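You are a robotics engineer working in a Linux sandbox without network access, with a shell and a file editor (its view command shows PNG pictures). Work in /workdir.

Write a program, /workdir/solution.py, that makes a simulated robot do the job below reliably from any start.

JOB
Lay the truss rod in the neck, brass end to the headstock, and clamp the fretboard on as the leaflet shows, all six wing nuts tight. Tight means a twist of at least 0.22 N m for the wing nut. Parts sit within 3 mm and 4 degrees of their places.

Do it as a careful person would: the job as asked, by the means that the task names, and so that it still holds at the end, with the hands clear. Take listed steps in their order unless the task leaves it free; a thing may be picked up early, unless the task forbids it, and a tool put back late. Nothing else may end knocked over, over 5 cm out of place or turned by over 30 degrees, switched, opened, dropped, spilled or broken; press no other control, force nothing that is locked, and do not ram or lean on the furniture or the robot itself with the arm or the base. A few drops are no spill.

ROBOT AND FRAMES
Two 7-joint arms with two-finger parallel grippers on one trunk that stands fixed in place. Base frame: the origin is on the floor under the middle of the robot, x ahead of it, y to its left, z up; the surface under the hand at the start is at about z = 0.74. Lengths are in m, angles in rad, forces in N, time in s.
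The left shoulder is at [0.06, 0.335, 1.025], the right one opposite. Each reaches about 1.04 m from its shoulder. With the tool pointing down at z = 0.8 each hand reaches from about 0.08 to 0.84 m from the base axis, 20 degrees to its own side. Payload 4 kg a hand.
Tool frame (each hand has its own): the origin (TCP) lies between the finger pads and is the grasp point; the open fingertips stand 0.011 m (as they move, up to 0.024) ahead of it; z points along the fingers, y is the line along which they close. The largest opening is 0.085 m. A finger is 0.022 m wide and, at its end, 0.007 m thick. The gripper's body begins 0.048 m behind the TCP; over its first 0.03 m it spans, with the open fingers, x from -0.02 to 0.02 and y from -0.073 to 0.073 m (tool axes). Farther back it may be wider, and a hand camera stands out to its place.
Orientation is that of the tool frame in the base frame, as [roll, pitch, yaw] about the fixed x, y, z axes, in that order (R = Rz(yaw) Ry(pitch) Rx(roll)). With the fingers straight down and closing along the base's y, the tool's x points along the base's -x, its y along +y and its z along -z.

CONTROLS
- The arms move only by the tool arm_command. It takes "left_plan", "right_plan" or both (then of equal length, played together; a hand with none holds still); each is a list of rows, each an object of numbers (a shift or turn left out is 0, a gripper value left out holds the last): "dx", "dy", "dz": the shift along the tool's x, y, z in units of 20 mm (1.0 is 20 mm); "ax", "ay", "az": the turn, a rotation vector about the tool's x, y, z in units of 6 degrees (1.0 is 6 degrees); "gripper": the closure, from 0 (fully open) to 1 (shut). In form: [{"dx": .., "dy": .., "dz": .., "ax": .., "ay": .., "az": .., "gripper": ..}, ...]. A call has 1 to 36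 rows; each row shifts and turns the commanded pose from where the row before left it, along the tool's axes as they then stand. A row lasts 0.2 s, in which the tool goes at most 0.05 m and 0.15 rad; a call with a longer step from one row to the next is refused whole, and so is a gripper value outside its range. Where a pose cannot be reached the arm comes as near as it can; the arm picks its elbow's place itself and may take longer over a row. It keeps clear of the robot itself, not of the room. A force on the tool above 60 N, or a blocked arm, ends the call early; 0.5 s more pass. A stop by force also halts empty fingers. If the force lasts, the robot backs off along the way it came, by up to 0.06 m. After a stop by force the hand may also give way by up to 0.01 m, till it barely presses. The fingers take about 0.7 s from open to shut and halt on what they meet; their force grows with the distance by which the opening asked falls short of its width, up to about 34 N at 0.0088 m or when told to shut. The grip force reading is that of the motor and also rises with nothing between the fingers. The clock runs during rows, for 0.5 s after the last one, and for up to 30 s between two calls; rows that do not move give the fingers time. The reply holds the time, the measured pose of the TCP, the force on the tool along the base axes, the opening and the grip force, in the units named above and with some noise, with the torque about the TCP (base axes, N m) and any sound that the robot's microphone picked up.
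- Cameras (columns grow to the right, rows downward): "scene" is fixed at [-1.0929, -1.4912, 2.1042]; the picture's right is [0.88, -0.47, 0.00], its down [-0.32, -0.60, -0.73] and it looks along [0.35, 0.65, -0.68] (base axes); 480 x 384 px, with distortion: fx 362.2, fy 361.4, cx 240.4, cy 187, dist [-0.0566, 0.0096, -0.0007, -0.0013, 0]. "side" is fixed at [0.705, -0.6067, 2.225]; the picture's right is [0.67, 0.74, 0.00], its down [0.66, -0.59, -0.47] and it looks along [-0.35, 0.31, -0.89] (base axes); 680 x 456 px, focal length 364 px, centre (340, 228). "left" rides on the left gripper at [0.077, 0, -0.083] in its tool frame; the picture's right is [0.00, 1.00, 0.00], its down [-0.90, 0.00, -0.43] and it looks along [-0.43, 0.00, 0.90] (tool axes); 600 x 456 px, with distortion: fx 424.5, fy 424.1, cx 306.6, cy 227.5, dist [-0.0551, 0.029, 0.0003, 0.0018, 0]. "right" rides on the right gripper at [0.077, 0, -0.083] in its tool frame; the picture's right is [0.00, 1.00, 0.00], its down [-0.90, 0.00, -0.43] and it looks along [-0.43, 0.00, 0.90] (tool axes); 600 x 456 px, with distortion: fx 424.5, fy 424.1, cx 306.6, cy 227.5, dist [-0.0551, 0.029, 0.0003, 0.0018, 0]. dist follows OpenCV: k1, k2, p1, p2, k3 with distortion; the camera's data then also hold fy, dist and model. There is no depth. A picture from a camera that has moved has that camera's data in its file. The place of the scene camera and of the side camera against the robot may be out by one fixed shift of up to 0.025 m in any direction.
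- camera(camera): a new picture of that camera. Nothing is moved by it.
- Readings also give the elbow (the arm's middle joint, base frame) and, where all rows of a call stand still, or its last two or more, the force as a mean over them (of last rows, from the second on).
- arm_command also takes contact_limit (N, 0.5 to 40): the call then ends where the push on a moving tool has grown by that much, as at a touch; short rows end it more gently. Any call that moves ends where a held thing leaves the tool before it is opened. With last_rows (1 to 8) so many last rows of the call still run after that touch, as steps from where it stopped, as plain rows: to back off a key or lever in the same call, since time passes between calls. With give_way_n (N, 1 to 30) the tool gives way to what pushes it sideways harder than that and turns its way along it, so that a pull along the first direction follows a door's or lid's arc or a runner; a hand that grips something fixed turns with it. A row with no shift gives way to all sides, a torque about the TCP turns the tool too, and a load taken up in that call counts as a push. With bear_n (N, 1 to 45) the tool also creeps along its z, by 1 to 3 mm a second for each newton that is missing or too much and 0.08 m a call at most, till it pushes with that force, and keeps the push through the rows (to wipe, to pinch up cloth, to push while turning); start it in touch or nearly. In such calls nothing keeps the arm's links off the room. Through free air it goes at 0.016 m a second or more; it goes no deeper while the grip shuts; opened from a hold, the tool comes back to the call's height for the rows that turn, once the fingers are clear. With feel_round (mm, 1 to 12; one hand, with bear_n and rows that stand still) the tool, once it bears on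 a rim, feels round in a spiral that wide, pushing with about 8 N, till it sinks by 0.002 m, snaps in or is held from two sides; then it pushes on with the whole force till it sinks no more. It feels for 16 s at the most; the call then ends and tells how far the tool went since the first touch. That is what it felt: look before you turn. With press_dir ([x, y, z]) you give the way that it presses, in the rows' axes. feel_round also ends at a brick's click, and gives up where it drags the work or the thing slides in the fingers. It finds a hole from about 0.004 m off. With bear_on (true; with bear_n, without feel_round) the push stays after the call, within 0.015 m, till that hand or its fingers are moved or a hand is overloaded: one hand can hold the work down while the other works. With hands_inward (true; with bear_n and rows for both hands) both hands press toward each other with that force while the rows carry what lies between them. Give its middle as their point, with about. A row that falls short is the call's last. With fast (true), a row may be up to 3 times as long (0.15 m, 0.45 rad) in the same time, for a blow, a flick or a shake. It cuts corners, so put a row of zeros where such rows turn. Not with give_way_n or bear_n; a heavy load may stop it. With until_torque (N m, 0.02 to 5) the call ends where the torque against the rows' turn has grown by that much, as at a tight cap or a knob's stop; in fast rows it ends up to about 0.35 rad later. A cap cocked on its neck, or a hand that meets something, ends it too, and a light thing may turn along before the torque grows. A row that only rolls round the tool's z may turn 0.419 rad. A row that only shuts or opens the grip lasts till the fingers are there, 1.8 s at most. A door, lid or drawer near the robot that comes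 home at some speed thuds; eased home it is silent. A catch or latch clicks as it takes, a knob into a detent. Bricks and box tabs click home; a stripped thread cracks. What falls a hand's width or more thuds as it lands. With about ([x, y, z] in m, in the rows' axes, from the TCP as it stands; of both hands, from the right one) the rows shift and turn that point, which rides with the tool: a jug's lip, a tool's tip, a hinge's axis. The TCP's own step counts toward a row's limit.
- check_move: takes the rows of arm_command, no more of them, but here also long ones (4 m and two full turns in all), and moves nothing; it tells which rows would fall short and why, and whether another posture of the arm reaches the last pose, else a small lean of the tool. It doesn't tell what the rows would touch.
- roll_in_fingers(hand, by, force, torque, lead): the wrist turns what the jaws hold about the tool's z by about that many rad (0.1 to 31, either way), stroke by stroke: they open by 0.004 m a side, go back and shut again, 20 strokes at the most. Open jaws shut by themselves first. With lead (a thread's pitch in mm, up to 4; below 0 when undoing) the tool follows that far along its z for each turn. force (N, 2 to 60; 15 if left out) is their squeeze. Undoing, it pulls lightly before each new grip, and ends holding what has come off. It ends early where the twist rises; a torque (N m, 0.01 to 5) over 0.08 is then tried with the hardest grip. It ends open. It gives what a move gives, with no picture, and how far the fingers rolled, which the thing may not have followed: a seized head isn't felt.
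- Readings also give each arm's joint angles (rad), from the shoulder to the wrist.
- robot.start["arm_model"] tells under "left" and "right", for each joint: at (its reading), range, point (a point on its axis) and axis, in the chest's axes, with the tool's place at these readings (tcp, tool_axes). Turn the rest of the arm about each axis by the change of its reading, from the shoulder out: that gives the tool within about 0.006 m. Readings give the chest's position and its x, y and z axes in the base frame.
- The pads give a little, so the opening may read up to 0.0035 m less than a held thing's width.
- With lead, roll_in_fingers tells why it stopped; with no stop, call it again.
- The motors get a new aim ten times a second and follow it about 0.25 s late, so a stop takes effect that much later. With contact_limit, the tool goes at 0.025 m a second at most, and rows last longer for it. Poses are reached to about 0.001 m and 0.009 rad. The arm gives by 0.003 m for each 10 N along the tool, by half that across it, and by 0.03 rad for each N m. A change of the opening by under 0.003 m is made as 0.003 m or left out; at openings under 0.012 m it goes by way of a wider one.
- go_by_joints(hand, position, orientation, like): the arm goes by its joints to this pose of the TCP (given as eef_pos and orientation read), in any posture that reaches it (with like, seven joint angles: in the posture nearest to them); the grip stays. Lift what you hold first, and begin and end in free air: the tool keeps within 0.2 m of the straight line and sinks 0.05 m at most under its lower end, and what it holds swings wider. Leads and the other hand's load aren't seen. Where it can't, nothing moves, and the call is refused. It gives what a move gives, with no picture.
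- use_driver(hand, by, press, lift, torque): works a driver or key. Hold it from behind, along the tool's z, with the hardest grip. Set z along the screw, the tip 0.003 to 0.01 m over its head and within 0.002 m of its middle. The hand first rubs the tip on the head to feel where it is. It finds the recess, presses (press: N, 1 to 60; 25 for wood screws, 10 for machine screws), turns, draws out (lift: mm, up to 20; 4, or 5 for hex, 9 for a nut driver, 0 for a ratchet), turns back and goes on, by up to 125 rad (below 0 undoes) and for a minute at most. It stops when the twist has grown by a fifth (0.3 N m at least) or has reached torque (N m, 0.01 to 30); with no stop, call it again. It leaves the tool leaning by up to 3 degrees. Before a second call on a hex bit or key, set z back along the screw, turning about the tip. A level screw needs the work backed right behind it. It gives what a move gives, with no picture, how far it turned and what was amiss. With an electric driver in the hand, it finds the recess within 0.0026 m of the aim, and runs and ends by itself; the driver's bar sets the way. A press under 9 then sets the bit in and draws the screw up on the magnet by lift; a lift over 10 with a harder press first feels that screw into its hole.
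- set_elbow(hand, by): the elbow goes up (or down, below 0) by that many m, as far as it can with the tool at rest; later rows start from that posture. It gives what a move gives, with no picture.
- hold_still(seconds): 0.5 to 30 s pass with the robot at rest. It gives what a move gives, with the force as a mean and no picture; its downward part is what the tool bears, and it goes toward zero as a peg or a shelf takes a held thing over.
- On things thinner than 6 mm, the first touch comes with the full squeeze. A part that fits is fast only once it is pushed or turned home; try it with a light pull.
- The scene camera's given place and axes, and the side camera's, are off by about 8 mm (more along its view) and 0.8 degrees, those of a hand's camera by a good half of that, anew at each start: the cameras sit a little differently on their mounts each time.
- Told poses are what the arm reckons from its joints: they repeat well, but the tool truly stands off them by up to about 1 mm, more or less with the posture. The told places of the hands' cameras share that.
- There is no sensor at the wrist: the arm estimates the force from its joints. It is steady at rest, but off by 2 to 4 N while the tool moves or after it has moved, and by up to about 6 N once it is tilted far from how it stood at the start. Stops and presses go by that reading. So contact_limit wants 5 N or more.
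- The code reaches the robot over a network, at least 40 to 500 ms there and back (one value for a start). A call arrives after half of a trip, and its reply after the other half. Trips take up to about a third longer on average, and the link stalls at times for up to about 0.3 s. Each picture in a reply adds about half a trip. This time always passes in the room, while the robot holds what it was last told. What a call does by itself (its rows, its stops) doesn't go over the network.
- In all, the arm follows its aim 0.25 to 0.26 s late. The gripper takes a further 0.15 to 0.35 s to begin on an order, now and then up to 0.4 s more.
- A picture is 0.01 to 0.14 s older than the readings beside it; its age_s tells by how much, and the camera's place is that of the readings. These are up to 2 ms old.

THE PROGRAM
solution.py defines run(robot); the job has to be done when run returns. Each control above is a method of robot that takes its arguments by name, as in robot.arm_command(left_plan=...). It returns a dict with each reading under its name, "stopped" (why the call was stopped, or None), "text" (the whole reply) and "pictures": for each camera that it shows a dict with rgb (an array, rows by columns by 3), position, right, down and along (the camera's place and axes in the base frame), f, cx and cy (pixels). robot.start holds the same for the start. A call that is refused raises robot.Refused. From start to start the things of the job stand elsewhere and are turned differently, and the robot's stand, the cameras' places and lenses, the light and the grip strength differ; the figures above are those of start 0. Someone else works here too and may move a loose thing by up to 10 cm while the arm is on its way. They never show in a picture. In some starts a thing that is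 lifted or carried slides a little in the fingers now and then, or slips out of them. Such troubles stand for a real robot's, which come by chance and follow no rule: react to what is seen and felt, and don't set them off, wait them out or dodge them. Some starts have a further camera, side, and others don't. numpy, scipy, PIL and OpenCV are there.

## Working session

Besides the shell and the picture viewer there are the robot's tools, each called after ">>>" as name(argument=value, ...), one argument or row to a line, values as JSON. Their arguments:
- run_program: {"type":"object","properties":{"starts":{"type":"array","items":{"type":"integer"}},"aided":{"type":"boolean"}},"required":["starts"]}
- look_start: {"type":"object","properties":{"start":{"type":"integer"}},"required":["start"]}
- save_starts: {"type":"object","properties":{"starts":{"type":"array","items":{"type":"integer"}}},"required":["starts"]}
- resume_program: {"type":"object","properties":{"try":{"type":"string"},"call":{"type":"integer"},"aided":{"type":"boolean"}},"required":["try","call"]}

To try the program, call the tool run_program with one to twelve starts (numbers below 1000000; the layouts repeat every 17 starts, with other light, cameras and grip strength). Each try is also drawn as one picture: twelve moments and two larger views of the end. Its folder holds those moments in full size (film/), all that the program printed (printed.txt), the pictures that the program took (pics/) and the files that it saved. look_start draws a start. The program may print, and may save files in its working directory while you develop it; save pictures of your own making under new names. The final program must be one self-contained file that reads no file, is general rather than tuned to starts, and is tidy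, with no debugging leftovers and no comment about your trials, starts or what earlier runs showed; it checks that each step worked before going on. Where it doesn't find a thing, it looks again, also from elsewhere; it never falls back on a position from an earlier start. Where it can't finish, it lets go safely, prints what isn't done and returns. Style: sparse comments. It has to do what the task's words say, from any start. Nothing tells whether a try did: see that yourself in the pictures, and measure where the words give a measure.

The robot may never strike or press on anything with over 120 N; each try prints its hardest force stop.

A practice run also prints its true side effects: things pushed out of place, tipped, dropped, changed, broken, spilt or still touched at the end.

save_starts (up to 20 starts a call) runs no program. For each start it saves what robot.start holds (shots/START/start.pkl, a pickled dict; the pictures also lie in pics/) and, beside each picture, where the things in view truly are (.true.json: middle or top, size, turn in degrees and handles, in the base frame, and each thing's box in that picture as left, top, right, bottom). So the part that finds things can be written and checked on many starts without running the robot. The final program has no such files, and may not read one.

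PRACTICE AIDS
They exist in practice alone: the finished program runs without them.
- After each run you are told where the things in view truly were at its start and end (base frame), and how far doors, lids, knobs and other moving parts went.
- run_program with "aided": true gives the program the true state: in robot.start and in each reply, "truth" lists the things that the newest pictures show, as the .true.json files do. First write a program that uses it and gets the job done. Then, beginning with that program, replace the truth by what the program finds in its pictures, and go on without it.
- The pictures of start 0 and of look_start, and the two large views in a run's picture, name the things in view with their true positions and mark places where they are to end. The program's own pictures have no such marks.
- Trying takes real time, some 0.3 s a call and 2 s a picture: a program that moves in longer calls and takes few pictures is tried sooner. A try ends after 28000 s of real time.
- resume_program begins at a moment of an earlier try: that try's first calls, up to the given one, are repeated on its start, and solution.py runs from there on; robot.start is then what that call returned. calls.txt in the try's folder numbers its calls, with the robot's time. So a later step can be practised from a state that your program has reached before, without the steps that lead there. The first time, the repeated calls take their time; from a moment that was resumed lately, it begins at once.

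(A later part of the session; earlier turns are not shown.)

```bash
cd /workdir; cat src/e_arm.py src/f_cell.py
```

```text
# ---------------------------------------------------------------- the arms

UPPER_ARM, FOREARM, WRIST = 420.8, 314.3, 309.5
OPEN = 85.0
PLAIN_POSTURE = [0, 0.15, 0, 1.9, 0, 0.25, 0]


def hand_axes(camera_side, lean=0.0, toward=None):
    """Fingers down with the camera on the side of that heading, then leaning toward a heading (the same if left out)."""
    toward = camera_side if toward is None else toward
    return rot(np.array([np.sin(toward), -np.cos(toward), 0]) * lean) @ rot(Z * (camera_side + np.pi)) @ DOWN


def lean_of(pose):
    return angle_between(pose[:3, 2], -Z)


def straightened(pose):
    return frame(pose[:3, 3], swing(pose[:3, 2], -Z) @ pose[:3, :3])


class Arm:
    def __init__(self, cell, name):
        self.cell, self.name = cell, name
        self.side = 1 if name == "left" else -1
        self.shoulder = np.array([60.0, 335 * self.side, 1025])
        self.base, self.mount = np.eye(4), MOUNT
        self.bench_colour = np.float32([165, 146, 117])
        self.offset = np.array(cell.readings["pictures"][name]["position"]) * 1000 - (self.told @ MOUNT)[:3, 3]
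        self.told_aim, self.moves = self.told, 0
        self.load, self.in_hand, self.origin = None, None, None
        self.asked = None

    def reading(self, what):
        return np.array(self.cell.readings[f"{self.name}_{what}"], float)

    @property
    def told(self):
        return frame(self.reading("eef_pos") * 1000, Rotation.from_euler("xyz", self.reading("orientation")).as_matrix())

    @property
    def tool(self):
        return self.base @ self.told

    @property
    def aim(self):
        return self.base @ self.told_aim

    @property
    def opening(self):
        return float(self.reading("width")) * 1000

    @property
    def torque(self):
        return self.reading("ft_torque")[2]

    @property
    def boxes(self):
        return [box.placed(self.tool) for box in HAND_BODY + finger_boxes(self.opening)]

    @property
    def contorted(self):
        """Whether shoulder or wrist has swung round into a posture in which it soon meets its stop."""
        joints = self.reading("joint angles")
        return np.abs(joints[0:5:2]).max() > 2 or joints[5] < -0.6

    def clouds(self, opening):
        """Points on the hand and on what it holds."""
        return hand_clouds(round(opening)) + ([carry(self.in_hand, self.load.part.cloud)] if self.load else [])

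    def bearing(self, point):
        return np.arctan2(*(point - self.shoulder)[1::-1])

    def level_heading(self, pose):
        return heading(straightened(pose))

    def twist(self, pose):
        """About where the last joint stands in this pose."""
        return wrap(-self.side * (self.level_heading(pose) - self.bearing(pose[:3, 3] - WRIST * pose[:3, 2])))

    def stretch(self, pose):
        return norm(pose[:3, 3] - WRIST * pose[:3, 2] - self.shoulder)

    def reaches(self, pose, slack=0.0):
        """With a slack of 1 right up to the joints' ends."""
        wrist = pose[:3, 3] - WRIST * pose[:3, 2]
        span = norm(wrist - self.shoulder)
        if not 290 - 30 * slack < span < 724 + 9 * slack or wrist[0] < 190 - 50 * slack or wrist[2] < 850 - 20 * slack:
            return False
        if abs(self.twist(pose)) > 2.75 + 0.4 * slack:
            return False
        along = unit(wrist - self.shoulder)
        part = (UPPER_ARM ** 2 - FOREARM ** 2 + span ** 2) / (2 * span)
        elbow = self.shoulder + along * part + unit(Z - along * along[2]) * np.sqrt(max(UPPER_ARM ** 2 - part ** 2, 0))
        # Where the upper arm stands upright, the shoulder may swing round.
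        forward = (elbow - self.shoulder) @ unit(along * (1, 1, 0))
        return forward > 70 - 50 * slack and angle_between(wrist - elbow, pose[:3, 2]) < 1.9 + 0.12 * slack

    def raised(self, pose, z):
        """The pose at that height or above, drawn in or out as far as the arm's reach demands."""
        pose = shifted(pose, Z * max(0, z - pose[2, 3]))
        inward = unit((self.shoulder - pose[:3, 3] + WRIST * pose[:3, 2]) * (1, 1, 0))
        options = [shifted(pose, inward * far) for far in sorted(range(-100, 200, 10), key=abs)]
        return next((option for option in options if self.reaches(option, 0.6)), pose)

    def strain(self, pose):
        stretch = self.stretch(pose)
        return 0.06 * self.twist(pose) ** 2 + max(stretch - 680, 0) / 100 + max(400 - stretch, 0) / 200 + stretch / 2000

    def rows(self, poses):
        steps = [inv(before) @ pose for before, pose in zip([self.aim, *poses], poses)]
        return [dict(zip(("dx", "dy", "dz", "ax", "ay", "az"), np.r_[step[:3, 3] / 20, rotvec(step) / (6 * DEG)].tolist()))
                for step in steps]

    def can_follow(self, poses):
        some = poses[::-int(np.ceil(len(poses) / 36))][::-1]
        self.cell.call("check_move", **{f"{self.name}_plan": self.rows(some)})
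        return "short" not in self.cell.readings["text"]

    def play(self, poses, opening=None, **options):
        """Send poses as rows. Returns why the motion ended early, or None."""
        for first in range(0, len(poses), 36):
            some = poses[first:first + 36]
            rows = self.rows(some)
            for row, asked in zip(rows, np.broadcast_to(opening, len(poses))[first:]):
                if asked is not None and asked != self.asked:
                    self.asked, row["gripper"] = asked, float(1 - asked / OPEN)
            stopped = self.cell.call("arm_command", **{f"{self.name}_plan": rows}, **options)
            self.told_aim = inv(self.base) @ some[-1]
            if self.load:
                self.load.pose = self.tool @ self.in_hand
            lag = difference(self.told, self.told_aim)
            if not stopped and "bear_n" not in options and (norm(lag[:3]) > 8 or norm(lag[3:]) > 4 * DEG):
                stopped = "the arm fell short"
            if stopped or "bear_n" in options:
                self.told_aim, self.moves, self.asked = self.told, 0, None
            if stopped and self.load and "left the tool" in stopped:
                name, self.load = self.load.part.name, None
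                raise Trouble(f"the {name} slipped out of the fingers")
            if stopped:
                return stopped
        return None

    def line(self, start, goal, step=40.0, turn=0.13):
        """Poses along a straight, eased way. The hand turns the way round that its last joint allows."""
        twist = self.twist(start)
        if np.array_equal(start, self.aim):
            joint = self.reading("joint angles")[6]
            twist = joint + wrap(twist - joint) if abs(twist) > 2.4 else twist
        bearings = [self.bearing(pose[:3, 3] - WRIST * pose[:3, 2]) for pose in (start, goal)]
        first = self.level_heading(start)
        spin = wrap(bearings[1] - bearings[0]) - self.side * (self.twist(goal) - twist)
        leans = [rotvec(swing(-Z, pose[:3, 2])) for pose in (start, goal)]
        rows = max(norm(goal[:3, 3] - start[:3, 3]) / step, (abs(spin) + norm(leans[1] - leans[0])) / turn)
        pace = np.ones(max(int(np.ceil(rows)), 1))
        pace = np.r_[0.5, pace, 0.5] if rows > 1.5 else pace
        return [frame(start[:3, 3] + (goal[:3, 3] - start[:3, 3]) * s,
                      rot(leans[0] + (leans[1] - leans[0]) * s) @ hand_axes(first + spin * s))
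                for s in np.cumsum(pace) / pace.sum()]

    def route(self, goals, **pace):
        poses = [self.aim]
        for goal in goals:
            poses += self.line(poses[-1], goal, **pace)
        return poses[1:]

    def move(self, *goals, opening=None, **pace):
        """Through free air."""
        stopped = self.play(self.route(goals, **pace), opening)
        if stopped:
            raise Trouble(f"the {self.name} hand was stopped on its way: {stopped}")
        self.moves += 1
        self.told_aim = nudged(self.told_aim, difference(self.told, self.told_aim) / min(self.moves + 1, 7))

    def take_posture(self, pose, joints):
        told = inv(self.base) @ pose
        self.cell.call("go_by_joints", hand=self.name, position=(told[:3, 3] / 1000).tolist(),
                       orientation=Rotation.from_matrix(told[:3, :3]).as_euler("xyz").tolist(), like=joints)
        self.told_aim, self.moves = self.told, 0

    def square_up(self, goal):
        """The motors turn the hand in steps: try aims near the goal till one leaves it true about the vertical."""
        for k in range(8):
            if abs(difference(self.tool, goal)[5]) < 0.1 * DEG:
                break
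            self.play([nudged(goal, np.r_[0, 0, 0, np.cos(2.4 * k), np.sin(2.4 * k), 0.5 * np.cos(1.5 * k)] * 0.35 * DEG)] * 2)

    def slide(self, shifts, **options):
        """Through these shifts from where the tool is aimed."""
        return self.play([shifted(self.aim, shift) for shift in shifts], **options)

    def turning(self, angle, pace=0.39, centre=None):
        """Poses that turn the hand clockwise, as seen from above, about its own z or a parallel line through centre."""
        count, pivot = int(np.ceil(abs(angle) / pace)), frame(self.aim[:3, 3] if centre is None else centre, self.aim[:3, :3])
        return [pivot @ flat(0, 0, 0, angle * (k + 1) / count) @ inv(pivot) @ self.aim for k in range(count)]

    def jaws(self, opening):
        self.play([self.aim] * 2, opening)

    def feel(self, way, limit=6.0, step=1.0):
        """Go that way until something is touched. Returns how far the tool went."""
        start, count = self.tool[:3, 3], int(np.ceil(norm(way) / step))
        self.slide([way * (k + 1) / count for k in range(count)], contact_limit=limit)
        return (self.tool[:3, 3] - start) @ unit(way)

    def feel_round(self, width, force=8.0):
        """Bear down and feel for a hole. Returns how far the tool sank."""
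        start = self.tool[2, 3]
        self.play([self.aim] * 2, bear_n=force, feel_round=width, press_dir=(-self.aim[2, :3]).tolist())
        return start - self.tool[2, 3]

    def look(self):
        return View(self, self.cell.picture(self.name))

    def view_poses(self, target, distance, twists, slants):
        """Poses in reach from which the camera looks at target; a slant of 0 is straight down."""
        target = np.asarray(target, float)
        for slant, twist in itertools.product(slants, twists):
            axes = hand_axes(self.bearing(target) - self.side * twist, 25.5 * DEG - slant)
            pose = frame(target - axes @ (MOUNT[:3, 3] + MOUNT[:3, 2] * distance), axes)
            if self.reaches(pose):
                yield pose


# ---------------------------------------------------------------- the work cell

# Spots that the left hand's camera looks at to cover its half of the bench: x, y, distance and slant.
SURVEYS = [[(690, 300, 530, 0), (380, 300, 530, 0.4)],
           [(400, 130, 430, 0.35), (760, 130, 430, 0.2), (760, 460, 430, 0.2), (400, 460, 430, 0.35)]]


class Cell:
    """The robot and what it knows of the bench."""

    def __init__(self, robot):
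        self.robot, self.readings = robot, dict(robot.start)
        self.left, self.right = Arm(self, "left"), Arm(self, "right")
        self.arms = (self.left, self.right)
        self.level, self.bench, self.jig, self.leaflet = 740.0, None, None, []
        self.fixtures, self.things, self.surveys = [], [], itertools.cycle(SURVEYS)

    def call(self, control, **arguments):
        try:
            reply = getattr(self.robot, control)(**arguments)
        except self.robot.Refused as refusal:
            raise Trouble(f"{control} was refused: {refusal}") from refusal
        self.readings.update(reply)
        return reply["stopped"]

    def picture(self, camera):
        return self.robot.camera(camera=camera)["pictures"][camera]

    def nearest(self, point):
        return min(self.arms, key=lambda arm: norm(point - arm.shoulder))

    def loose(self, part):
        return [thing for thing in self.things if thing.part is part and not thing.fitted]

    def fitted(self, part):
        return [thing for thing in self.things if thing.part is part and thing.fitted]

    def boxes(self, skip=()):
        skip = [*skip, *(arm.load for arm in self.arms)]
        return self.fixtures + [box for thing in self.things if thing not in skip for box in thing.boxes]

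    def obstacles(self, arm, skip=()):
        """All that stands in an arm's way, the other hand included."""
        other = self.arms[arm is self.left]
        return Obstacles(self.boxes(skip) + [box.grown(12) for box in other.boxes] + (other.load.boxes if other.load else []))

    def ways(self, arm, goal):
        """Ways to a pose, the lowest first."""
        yield [goal]
        start = arm.aim
        for z, straighten in itertools.product((max(start[2, 3], goal[2, 3]), 850, 905, 950, 1020), range(3)):
            up = arm.raised(straightened(start) if straighten else start, z)
            over = arm.raised(straightened(goal) if straighten > 1 else goal, z)
            middle = arm.line(up, over, step=10)
            middle = middle[len(middle) // 2]
            yield [up, over, goal]
            for x in (660, 560):
                if middle[0, 3] > x:
                    yield [up, shifted(middle, X * (x - middle[0, 3])), over, goal]

    def way(self, arm, goal, opening=0):
        """The lowest free way to a pose, or None."""
        obstacles, clouds = self.obstacles(arm), arm.clouds(max(arm.opening, opening))
        need = min(14, obstacles.gap(clouds, arm.aim), obstacles.gap(clouds, goal)) - 0.5
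        for slack in (0.7, 1.2):
            for way in self.ways(arm, goal):
                poses = arm.route(way, step=15, turn=0.1)
                within = [arm.reaches(pose, slack) for pose in poses]
                if not arm.reaches(arm.aim, slack):
                    within = within[within.index(True):] if any(within[:20]) else within
                if all(within) and all(obstacles.gap(clouds, pose) > need for pose in poses):
                    return way
        return None

    def unwind(self, arm):
        """Bring an arm back into its plain posture, by way of a pose in which shoulder and wrist are nearly straight."""
        place = (633, 335 * arm.side, 1090)
        way = self.way(arm, frame(place, hand_axes(arm.level_heading(arm.aim), 48 * DEG, 0)))
        if way:
            arm.play(arm.route(way))
        if arm.tool[2, 3] > 980:
            with contextlib.suppress(Trouble):
                arm.take_posture(frame(place, hand_axes(0, 48 * DEG)), PLAIN_POSTURE)

    def approach(self, arm, goals, opening=None):
        """Go to the first of the goals that there is a free way to. Returns whether there was one."""
        long_load = arm.load and arm.load.part.long
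        for unwind, options in zip((arm.contorted and not arm.load, not long_load), itertools.tee(goals)):
            barred = []
            for goal in options:
                if len(barred) > 7:
                    break
                if any(norm(difference(goal, other) * (1, 1, 1, 150, 150, 150)) < 60 for other in barred):
                    continue
                if unwind and not barred:
                    self.unwind(arm)
                way = self.way(arm, goal, opening or 0)
                if way and arm.can_follow(arm.route(way)):
                    arm.move(*way, opening=opening, **(dict(step=22, turn=0.06) if long_load else {}))
                    return True
                barred.append(goal)
        return False

    def travel(self, arm, goal, opening=None):
        if not self.approach(arm, [goal], opening):
            raise Trouble(f"the {arm.name} hand has no free way")

    def park(self, arm):
        rest = frame((430, 560 * arm.side, 990), hand_axes(0.5 * arm.side))
        if norm(arm.aim[:3, 3] - rest[:3, 3]) > 20:
            self.travel(arm, rest)

    def clear_for(self, arm):
        """Take the other hand out of the way, unless it holds something."""
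        other = self.arms[arm is self.left]
        if not other.load:
            self.park(other)

    def inspect(self, arm, point, distance=180.0, slants=(0.1,), skip=(), across=np.zeros(3), seen=()):
        """Pictures of a point from different sides, at about these slants, added to those already seen."""
        self.clear_for(arm)
        obstacles, other = self.obstacles(arm), self.arms[arm is self.left]
        blockers = [box for box in self.boxes(skip) if box.distance(point + Z * 8) > 3]
        blockers += [box for box in other.boxes if box.distance(point) > 15]
        poses = [pose for far in (distance, distance + 60, distance + 130)
                 for pose in arm.view_poses(point, far, np.arange(-2.4, 2.5, 0.4), np.arange(-0.45, 1.25, 0.15))]
        views = list(seen)

        def suits(pose):
            hidden = any(box.hides((pose @ MOUNT)[:3, 3], point[None] + Z * 8, 3)[0] for box in blockers)
            return not hidden and obstacles.gap(hand_clouds(OPEN), pose) > 20

        for slant in slants:
            def cost(pose):
                way = (pose @ MOUNT)[:3, 3] - point
                alike = sum(angle_between(way, view.camera[:3, 3] - point) < 0.5 for view in views)
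                effort = 5 * abs(arm.twist(pose) - arm.twist(arm.aim)) + 12 * lean_of(pose)
                astray = abs(angle_between(way, Z) - slant) + 2 * abs(unit(way) @ across)
                return effort + 60 * astray + 0.4 * norm(way) + 100 * alike

            if self.approach(arm, filter(suits, sorted(poses, key=cost)), OPEN):
                views.append(arm.look())
        return views

    def survey(self):
        views, spots = [], next(self.surveys)
        for arm in self.arms:
            self.clear_for(arm)
            for x, y, distance, slant in spots:
                poses = arm.view_poses((x, y * arm.side, self.level), distance, (0,), slant + np.array([0, -0.1, 0.1, -0.2, 0.2]))
                if self.approach(arm, poses, OPEN):
                    views.append(arm.look())
        if len({view.arm for view in views}) < 2:
            raise Trouble("the bench can't be looked over")
        return views

    def set_up(self):
        """Find the jig and the room around it, and calibrate the hands' cameras on it."""
        self.fixtures = [Box((200, -900, 0), (1100, 900, self.level + 110))]
        for arm in self.arms:
            arm.base, arm.mount = np.eye(4), MOUNT
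        views = self.survey()
        for arm in self.arms:
            arm.bench_colour = bench_colour([view for view in views if view.arm is arm], self.level)
        self.jig = find_jig(views, self.level)
        if self.jig is None:
            raise Trouble("the neck in its jig is not to be seen")
        self.calibrate([view for arm in self.arms[::-1] for view in self.calibration_views(arm)])
        self.bench = find_bench(views, self.level)
        leaflet = find_leaflet(views, self.bench)
        self.leaflet = [] if leaflet is None else [box.placed(leaflet) for box in LEAFLET_BOXES]
        wall = Box((self.bench.corners()[-1, 0], -1000, 600), (1300, 1000, 2000))
        self.fixtures = [Box((200, -1000, 600), (1300, 1000, self.level)), wall, *self.leaflet,
                         *(box.placed(self.jig) for box in JIG_BOXES + STUD_BOXES)]
        self.take_stock(views)
        self.fixtures += [box.placed(thing.pose) for thing in self.loose(FRETBOARD) for box in REST_BOXES]

    def calibration_views(self, arm):
        self.clear_for(arm)
        ends = carry(self.jig, [(-190, 0, 0), (205, 0, 0)])
        spots = [p for p in np.linspace(*ends, 20) if norm((p - arm.shoulder)[:2]) < 630] or [ends[int(arm.side > 0)]]
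        outer, inner = (spots[-1], spots[0]) if arm is self.left else (spots[0], spots[-1])
        views = []
        for target, distance, twist, slant in ((outer, 200, 1.7, 0.45), (inner, 230, 1.2, 0.2), (inner, 200, 0, 0),
                                               (outer, 330, 0, 0.45), (outer, 200, -0.6, 0.1), (outer, 220, -1.8, 0.45)):
            poses = arm.view_poses(target, distance, (twist, twist / 2), (slant, 0.2, 0))
            if self.approach(arm, (shifted(pose, Z * max(0, self.level + 150 - pose[2, 3])) for pose in poses)):
                views.append(arm.look())
        return views

    def calibrate(self, views):
        """Fit the cameras' mounts, the arms' places and the jig to pictures of the neck and of the fingers."""
        for _ in range(3):
            fits = [(view, *refine([view], NECK, search([view], NECK, self.jig, (24, 16, 0, 0, 0, 0.026)), (5, 5, 5, 0.01, 0.01, 0.02)))
                    for view in views]
            changes = [difference(pose, self.jig) for _, pose, share in fits if share > 0.7] or [np.zeros(6)]
            self.jig = nudged(self.jig, np.median(changes, 0) * (1, 1, 0, 0, 0, 1))
            if len(changes) == len(views):
                break
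        first, middle = self.jig, frame(self.jig[:3, 3])
        spread = 2 * [5, 5, 5, 0.01, 0.01, 0.01, 0.4, 0.4, 0.4, 0.001, 0.001, 0.001] + [10, 10, 0.3, 2e-4, 2e-4, 0.03]

        def apply(x):
            for arm, own in zip(self.arms, x[:24].reshape(2, 12)):
                arm.mount, arm.base = nudged(MOUNT, own[:6]), nudged(middle, own[6:]) @ inv(middle)
            self.jig = nudged(first, x[24:])

        def misses(x):
            apply(x)
            return np.concatenate([t.misses(self.jig) for t in neck] + [t.misses(None) for t in fingers])

        neck = [trace for view, pose, share in fits if share > 0.7 for trace in traces([view], NECK, pose, 2)]
        fingers, x = [], np.zeros(30)
        for scale, reach in ((3, 5), (1.2, 3), (0.7, 2), (0.5, 2)):
            if min(sum(trace.view.arm is arm for trace in neck) for arm in self.arms) < 3:
                raise Trouble("the neck is not seen clearly")
            x = solve(misses, np.concatenate([t.weight for t in neck] + [0.3 * t.weight for t in fingers]), spread, scale, x, 2)
            apply(x)
            neck, fingers = traces(views, NECK, self.jig, reach), traces(views, FINGERS, None, 3 * reach)
        if agreement(neck, self.jig) < 0.7:
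            raise Trouble("the cameras' pictures of the neck do not agree")
        self.level = self.jig[2, 3] - NECK_TOP

    def take_stock(self, views):
        """Find all loose things anew. A flat part that isn't found stays listed where it was last seen."""
        before, self.things = self.things, [thing for thing in self.things if thing.fitted]
        for part, count, likeness, outline, heights in LOOKS:
            hidden = self.leaflet + [box for thing in self.fitted(part) for box in thing.boxes]
            count -= len(self.fitted(part))
            maps = (Map(views, self.level + height, hidden, self.bench) for height in heights)
            found = find_flat(views, maps, part, likeness, outline, heading(self.jig), count) if count else []
            missed = [thing.pose for thing in before if thing.part is part and not thing.fitted
                      and all(norm(thing.pose[:2, 3] - pose[:2, 3]) > 20 for pose in found)]
            self.things += [Thing(part, pose) for pose in (found + missed)[:count]]
        hidden = self.leaflet + [box.grown(6).placed(self.jig) for box in STUD_BOXES]
        if len(self.fitted(PIN)) < 2:
            self.things += [Thing(PIN, board.pose @ frame(top)) for board in self.loose(BOARD) for top in BOARD_PINS]
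        hidden += [box.grown(2) for thing in self.things if thing.fitted or thing.part in (ROD, PIN) for box in thing.boxes]
        for part, count, likeness, height, areas in ((NUT, 6, steel_like, 11, (100, 900)), (PIN, 2, brass_like, 3, (50, 260))):
            if len(self.fitted(part)) < count:
                points = find_patches(views, likeness, self.level + height, areas, hidden, self.bench)
                self.things += [Thing(part, frame(point - part.cloud.mean(0)), vague=True) for point in points]
```

```bash
cd /workdir; cat src/g_handle.py
```

```text
# ---------------------------------------------------------------- taking and setting down

Grip = namedtuple("Grip", "cost pinch pose in_hand opening")
Plan = namedtuple("Plan", "cost arm grip hover goal")
HOVER = 45.0


def lined_up(in_hand, pinch):
    """How a thing lies in the hand once the jaws have centred it and turned it into line."""
    axis = in_hand[:3, :3] @ pinch.axis
    axes = swing(axis, Y * np.sign(axis[1])) @ in_hand[:3, :3]
    return frame(carry(in_hand, pinch.point) * (1, 0, 1) - axes @ pinch.point, axes)


def grips(thing, pinches, level):
    """Ways to take a thing. With a skew or a roll the jaws turn it into line as they close."""
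    part = thing.part
    for pinch in pinches:
        point, axis = carry(thing.pose, pinch.point), thing.pose[:3, :3] @ pinch.axis
        if abs(axis[2]) > pinch.slope or pinch.sink and point[2] - level > pinch.depths[0] + 3:
            continue
        for flip, lean, roll in itertools.product((1, -1), part.leans, part.rolls):
            y = flip * unit(axis * (1, 1, 0))
            axes = rot(np.cross(y, Z) * roll) @ rot(y * lean) @ np.c_[np.cross(Z, y), y, -Z]
            for (rank, depth), skew, shift in itertools.product(enumerate(pinch.depths), both_ways(pinch.skews), pinch.shifts):
                # The more the fingers lean and the less deep they go, the nearer to their lower corner they hold.
                spare = max(depth - 2.2 / np.cos(lean), 0) / max(abs(axes[2, 0]), 1e-6)
                inset = 0 if pinch.sink else min(11 * (1 - abs(lean) / (65 * DEG)), spare)
                pad = np.array([np.copysign(11 - inset, -axes[2, 0]), 0, fingertip(pinch.width)])
                place = point - axes @ pad - Z * (depth - abs(axes[2, 0]) * inset) + np.cross(Z, y) * shift
                touches = (point + np.outer((1, -1), axis) * pinch.width / 2 - place) @ axes
                if np.abs(touches[:, 0]).max() > 9 or touches[:, 2].max() > pad[2] - 2:
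                    continue
                turned = frame(point, rot(Z * skew)) @ frame(place - point, axes)
                cost = pinch.cost + 0.4 * rank + abs(lean) + 3 * abs(skew) + 4 * abs(roll) + 2 * abs(axis[2]) + abs(shift) / 8
                opening = (pinch.width + 22 * abs(np.sin(skew))) / np.cos(skew) + part.spare
                yield Grip(cost, pinch, turned, lined_up(inv(frame(place, axes)) @ thing.pose, pinch), min(opening, OPEN))


def rough_pinches(nut):
    """Wherever level jaws would close on a nut from two opposite sides, however it lies."""
    cloud = carry(nut.pose, NUT_POINTS)
    floor, pinches = cloud[:, 2].min(), []
    cloud = cloud[cloud[:, 2] > floor + 3]
    for yaw in range(0, 180, 12):
        axis = rot(Z * yaw * DEG) @ X
        along = cloud @ axis
        pairs = itertools.product(cloud[along < along.min() + 1], cloud[along > along.max() - 1])
        a, b = min(pairs, key=lambda pair: norm(np.cross(pair[1] - pair[0], axis)) - 2 * min(pair[0][2], pair[1][2], floor + 8))
        askew, point = norm(np.cross(b - a, axis)), np.r_[(a + b)[:2] / 2, min(a[2], b[2])]
        depths = {min(depth, point[2] - floor - 1.3) for depth in (7, 4.5, 3)}
        if askew < 14 and max(depths) > 3.2:
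            pinches.append(Pinch(carry(inv(nut.pose), point), axis @ nut.pose[:3, :3], np.ptp(along),
                                 sorted(depths, reverse=True), 0.3 + askew / 15, play=np.ptp(along) - 8,
                                 shifts=(0, -7, 7) if askew < 5 else (0,)))
    return pinches


def tilt_of(pose):
    return angle_between(pose[:3, 2], Z)


class Handler(Cell):
    def plan(self, thing, goals, pinches=None, arms=None, lean=63 * DEG, start=None):
        """The easiest grip that takes a thing from where it lies, or from start, to one of the goals."""
        others, thing = self.boxes([thing]), thing if start is None else Thing(thing.part, start)
        around, with_it = Obstacles(others), Obstacles(others + thing.boxes)
        options = [(grip.cost + arm.strain(grip.pose), arm, grip) for grip in grips(thing, pinches or thing.part.pinches, self.level)
                   if any(angle_between(goal[:3, :3] @ grip.in_hand[2, :3], -Z) < lean for goal in goals[:2])
                   for arm in arms or self.arms if arm.reaches(grip.pose)]
        plans = []
        for cost, arm, grip in sorted(options, key=lambda option: option[0]):
            if len(plans) > 10 or plans and cost > min(plan.cost for plan in plans):
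                break
            wide, shut = hand_clouds(round(grip.opening)), hand_clouds(round(grip.pinch.width))
            if around.gap(shut, grip.pose, 1) < 0.9 or with_it.gap(wide, grip.pose, 1) < 0.9:
                continue
            ways = [way for way in (-grip.pose[:3, 2] * HOVER, Z * HOVER) if arm.reaches(shifted(grip.pose, way), 0.6)
                    and all(with_it.gap(wide, shifted(grip.pose, way * k / 8), 2) > min(0.9 * k, 1.9) for k in range(1, 9))]
            ends = [(arm.strain(tool) + lean_of(tool) + 0.1 * norm(goal[:3, 3] - goals[0][:3, 3]) / 100, tool, goal)
                    for goal in goals for tool in [goal @ inv(grip.in_hand)]
                    if ways and lean_of(tool) < lean and arm.reaches(tool) and arm.reaches(shifted(tool, Z * HOVER))]
            for more, tool, goal in sorted(ends, key=lambda end: end[0])[:12]:
                if around.gap(hand_clouds(round(grip.pinch.width + 7)), tool, 1) > 0.9:
                    tight = sum(6 - around.gap(wide, shifted(pose, Z * 5), 6) for pose in (grip.pose, tool))
                    plans.append(Plan(cost + more + 0.15 * tight, arm, grip, shifted(grip.pose, ways[0]), goal))
                    break
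        return min(plans, key=lambda plan: plan.cost, default=None)

    def cover(self, thing):
        """What may hide some of a thing."""
        return [box.grown(-1.5) for box in self.boxes([thing])[1:]]

    def floors(self, thing):
        """The heights on which a small thing may rest."""
        tops = [box.corners()[:, 2].max() for box in self.boxes([thing]) if above(box.grown(15), thing.middle)]
        return np.unique(np.round([top for top in tops if top < self.level + 95], 1))

    def locate(self, thing):
        """Look at a thing from near by. Returns whether it is there."""
        part, point, cover = thing.part, thing.middle, self.cover(thing)
        arm, distance, skip = self.nearest(point), 400 if part.long else 180, [thing, *self.loose(BOARD)]
        views = self.inspect(arm, point, distance, (0, 0.6) if thing.vague or part is NUT else (0.55, 0.55) if part is PIN else (0.1,), skip)
        if not views:
            return False
        if part is NUT:
            pose, share = fit_nut(views, point, self.floors(thing), self.leaflet)
            if 0 < share < 0.65:
                views = self.inspect(arm, Thing(part, pose).middle, distance, (0.5,), skip, seen=views)
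                pose, share = fit_nut(views, Thing(part, pose).middle, self.floors(thing), self.leaflet)
        elif thing.vague:
            pose, share = fit_lying_pin(views, point, self.floors(thing), self.leaflet)
        else:
            pose, share = fit_flat(views, part, thing.pose, 6, 6, 2 * DEG, cover)
            if share < max(part.proof + 0.1, 0.65):
                views = self.inspect(arm, point, distance, (0.7,), skip, seen=views)
                pose, share = best(fit_askew(views, part, way, cover) for way in either_way(thing.pose))
        twins = [other for other in self.loose(part) if other is not thing
                 and norm(other.middle - Thing(part, pose).middle) < (22 if other.vague else 6)]
        if share < part.proof - 0.05 or not all(other.vague for other in twins):
            return False
        thing.pose, thing.vague = pose, False
        self.things = [other for other in self.things if other not in twins]
        return True

    def find(self, thing):
        if not self.locate(thing):
            raise Trouble(f"the {thing.part.name} is not where it was")

    def take(self, thing, plan):
        arm, grip, part = plan.arm, plan.grip, thing.part
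        self.clear_for(arm)
        self.travel(arm, plan.hover, opening=grip.opening)
        view = arm.look()
        pose, share = refine([view], part.edges, thing.pose, (1, 1, 0.3, 0, 0, 0.02), self.cover(thing), (6, 3, 2), frame(thing.middle))
        if share < 0.35:
            raise Trouble(f"the {part.name} has moved")
        sunk = Z * grip.pinch.sink
        target, thing.pose = shifted(pose @ inv(thing.pose) @ grip.pose, -sunk), pose
        near = shifted(target, (plan.hover - grip.pose)[:3, 3] * 0.2)
        if arm.play(arm.route([near], step=15) + arm.line(near, target, step=4), contact_limit=14):
            arm.move(plan.hover)
            raise Trouble(f"the fingers met something on their way to the {part.name}")
        arm.jaws(0)
        if not grip.pinch.width - grip.pinch.play < arm.opening < grip.pinch.width + 4:
            width = arm.opening
            arm.jaws(grip.opening)
            arm.move(plan.hover)
            raise Trouble(f"the jaws closed to {width:.0f} mm on the {part.name}")
        arm.load, arm.in_hand = thing, lined_up(inv(arm.tool) @ shifted(target, sunk) @ grip.in_hand, grip.pinch)
        arm.origin = arm.tool @ arm.in_hand
        arm.move(shifted(arm.aim, Z * HOVER), step=15)

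    def fit_load(self, arm, views):
        thing, part = arm.load, arm.load.part
        hidden = arm.boxes[len(HAND_BODY)::4] + [box.placed(self.jig) for box in STUD_BOXES]
        pads, turn = arm.tool @ frame(Z * (fingertip(arm.opening) - 4)), min(14 / norm(part.cloud).max(), 0.4)
        starts = (thing.pose, search(views, part.edges, thing.pose, (9, 0, 9, 0, turn, 0), hidden, pads))
        fits = [refine(views, part.edges, start, (2, 0.3, 2, 0.003, turn / 2, 0.004), hidden, about=pads) for start in starts]
        return fits[int(fits[1][1] > fits[0][1] + 0.05)]

    def measure(self, arm, closely=False):
        """Find how a load lies in the hand. The other hand looks as well if it is long or has slid. Returns how far it has."""
        thing, part, other = arm.load, arm.load.part, self.arms[arm is self.left]
        views = [arm.look()]
        if part.long:
            end = carry(thing.pose, X * 190 * np.sign(-arm.side * thing.pose[1, 0]))
            views += self.inspect(other, end, 170, (0.75, 0), [thing])
        else:
            pose, share = self.fit_load(arm, views)
            if share > 0.45 and part.apart(pose, thing.pose) < 2.2 and not closely:
                return 0
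            views += self.inspect(other, thing.middle, 200, (0.9,), [thing], arm.tool[:3, 0])
        pose, share = self.fit_load(arm, views)
        if share < part.proof - 0.1:
            raise Trouble(f"the {part.name} is not seen in the hand")
        slid = part.apart(pose, thing.pose)
        thing.pose, arm.in_hand = pose, inv(arm.tool) @ pose
        return slid

    def lower(self, arm, goal, entry):
        """Lower a load over pins or into a hole that it meets at the height entry. Returns whether it went down."""
        part, tool = arm.load.part, goal @ inv(arm.in_hand)
        floor = carry(goal, part.cloud)[:, 2].min()
        short = max(0, floor + 1 - carry(tool, hand_clouds(round(arm.opening))[0])[:, 2].min())
        arm.move(shifted(tool, Z * (entry + 3)), step=5)
        if part.long:
            arm.square_up(shifted(tool, Z * (entry + 3)))
        arm.slide([-Z * 2, -Z * 4, *(rot(Z * 1.25 * k) @ X * 0.9 - Z * (4 + 0.25 * k) for k in range(10)), -Z * 6.5])
        arm.feel(-Z * max(entry - 2.5 - short, 1), 8)
        for width in (2, 4):
            if arm.tool[2, 3] - tool[2, 3] > short + 0.25 * entry:
                arm.feel_round(width)
        if arm.tool[2, 3] - tool[2, 3] > short + 0.25 * entry:
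            return False
        # A long part that rests on one pin tips in the fingers with hardly any force.
        return not part.long or part.apart(self.fit_load(arm, [arm.look()])[0], goal) < entry - 2

    def let_go(self, arm):
        arm.jaws(min(arm.opening + 9, OPEN))
        arm.load = None
        arm.move(shifted(arm.aim, Z * HOVER), step=20)

    def set_down(self, arm, goal):
        tool = goal @ inv(arm.in_hand)
        self.travel(arm, shifted(tool, Z * 30))
        if arm.load.part is PIN and abs(goal[2, 2]) > 0.9:
            self.lower(arm, goal, 11)
        else:
            arm.move(shifted(tool, Z * 12), step=12)
            arm.feel(-Z * 14)
        self.let_go(arm)

    def resting(self, thing, lie=np.eye(4), count=3):
        """Poses of a thing, lying that way, at the clearest places on the bench between the robot and the jig."""
        around = Obstacles(self.boxes([thing])[1:])
        spots = np.array([(self.jig[0, 3] - x, y, self.level) for x in range(120, 221, 20) for y in range(-300, 301, 25)])
        gaps = around.distances(spots + Z * 5).min(0)
        cost = np.abs(spots[:, 1]) / 150 + np.abs(spots[:, 0] - 390) / 150 + 3 * np.maximum(1 - gaps / 90, 0)
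        chosen = []
        for spot in spots[np.argsort(cost)]:
            if all(norm(spot - other) > 70 for other in chosen):
                chosen.append(spot)
        lie = shifted(lie, -Z * carry(lie, thing.part.cloud)[:, 2].min())
        poses = [flat(*spot, yaw * DEG) @ lie for spot in chosen[:count] for yaw in range(0, 360, 30)]
        return [pose for pose in poses if around.gap([thing.part.cloud], pose) > 6]

    def plan_aside(self, thing):
        """Plan to set a thing down in front of the jig. A nut is stood up, or laid so that this can be done next."""
        if thing.part is PIN:
            return self.plan(thing, self.resting(thing, frame(X * 15, rot(Y * np.pi / 2))))
        upright = self.resting(thing)
        plan = self.plan(thing, upright)
        if plan or thing.part is not NUT:
            return plan
        lying = self.resting(thing, frame(Y * 10, rot(X * np.pi / 2)), 2)
        later = [(plan.cost, k) for k, pose in enumerate(lying) for plan in [self.plan(thing, upright, BY_TIPS, start=pose)] if plan]
        turned = frame(Z * 10, rot(Z * np.pi)) @ frame(-Z * 10)
        choices = [[lying[k], lying[k] @ turned] for _, k in sorted(later)[:4]] + [self.resting(thing, frame(axes=thing.pose[:3, :3]))]
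        pinches = NUT.pinches + rough_pinches(thing)
        return next(filter(None, (self.plan(thing, goals, pinches) for goals in choices)), None)

    def plan_push(self, thing):
        """Poses that push a thing to a clearer and nearer place with shut fingers, or None."""
        others, middle, hand = self.boxes([thing]), thing.middle, hand_clouds(0)
        around, walls, with_it = Obstacles(others), Obstacles(others[1:]), Obstacles(others + thing.boxes)
        arm, cloud = self.nearest(middle), carry(thing.pose, thing.part.cloud)
        ways = [rot(Z * yaw * DEG) @ X * far for yaw in range(0, 360, 15) for far in (20, 45)]
        ways = [way for way in ways if all(around.gap([cloud], frame(way * k / 4 + Z * 2)) > -k / 2 for k in range(1, 5))]
        ways.sort(key=lambda way: max((middle + way)[0] - 740, 0) / 2 - min(walls.distances(middle + way[None]).min(), 70))
        leans = [(0, 0), *itertools.product((20, 35, 50), (0, -30, 30))]
        for way, (lean, aside), twist, rise in itertools.product(ways, leans, range(-120, 121, 30), (2, 7, 11)):
            axes = hand_axes(arm.bearing(middle) + twist * DEG, lean * DEG, arm.bearing(middle) + aside * DEG)
            tips = hand[0] @ axes.T
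            tips = tips[tips[:, 2] < tips[:, 2].min() + 10]
            behind = np.max((middle - cloud) @ unit(way)) + np.max((tips - tips.mean(0)) @ unit(way))
            place = np.r_[(middle - tips.mean(0))[:2], cloud[:, 2].min() + rise - tips[:, 2].min()]
            start, end = frame(place - unit(way) * (behind + 4), axes), frame(place - unit(way) * (behind - 5) + way, axes)
            if not all(arm.reaches(shifted(pose, Z * z)) for pose in (start, end) for z in (0, HOVER)):
                continue
            if all(with_it.gap(hand, shifted(start, Z * HOVER * k / 6), 2) > 1.2 for k in range(7)) \
                    and all(around.gap(hand, pose, 2) > 1.2 for pose in arm.line(start, end, step=8) + [shifted(end, Z * 20)]):
                return start, end
        return None

    def push_clear(self, thing):
        """Returns whether there was a way to push a small thing out of a tight spot."""
        arm, poses = self.nearest(thing.middle), thing.part in (NUT, PIN) and self.plan_push(thing)
        if poses:
            start, end = poses
            self.clear_for(arm)
            self.travel(arm, shifted(start, Z * HOVER), opening=0)
            if not arm.play(arm.route([start], step=5), contact_limit=8):
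                arm.play(arm.route([end], step=4), contact_limit=8)
            arm.move(shifted(arm.aim, unit((start - end)[:3, 3]) * 3), shifted(arm.aim, Z * HOVER), step=15)
            thing.pose, thing.vague = shifted(thing.pose, (end - start)[:3, 3] * 0.7), True
        return bool(poses)

    def neighbours(self, thing, within):
        """The loose things near a thing that may be set aside, the nearest first."""
        cloud = carry(thing.pose, thing.part.cloud)
        gaps = {other: Obstacles(other.boxes).distances(cloud).min() for other in self.things
                if other is not thing and not other.fitted and other.part not in (BOARD, PIN)}
        return sorted((other for other in gaps if gaps[other] < within), key=gaps.get)

    def prepare(self, thing, make_plan):
        """Make a plan to take a thing. If there is none, it is set down in a better place, or its neighbours are."""
        for _ in range(7):
            self.find(thing)
            for other in self.neighbours(thing, 25):
                if other.vague and other in self.things and not self.locate(other):
                    self.things.remove(other)
            on_top = [other for other in self.neighbours(thing, 2) if other.middle[2] > thing.middle[2] + 8]
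            plan = None if on_top else make_plan()
            if plan:
                return plan
            in_the_way = on_top or [thing, *self.neighbours(thing, 25)]
            if not any(self.set_aside(other, other is not thing) for other in in_the_way) and not self.push_clear(thing):
                break
        raise Trouble(f"the {thing.part.name} can't be taken where it lies")

    def set_aside(self, thing, look):
        if look:
            self.find(thing)
        plan = self.plan_aside(thing)
        if plan:
            self.take(thing, plan)
            self.set_down(plan.arm, plan.goal)
        return bool(plan)

    def unload(self, arm):
        """Put back what a hand holds, and take the hand up and away from it."""
        if arm.load:
            arm.jaws(0)
        if arm.load and arm.opening > 2 and arm.feel(Z * 20, 15, 2) > 10:
            self.set_down(arm, arm.origin)
        elif arm.tool[2, 3] < self.level + 180:
            self.let_go(arm)
        arm.load = None
```

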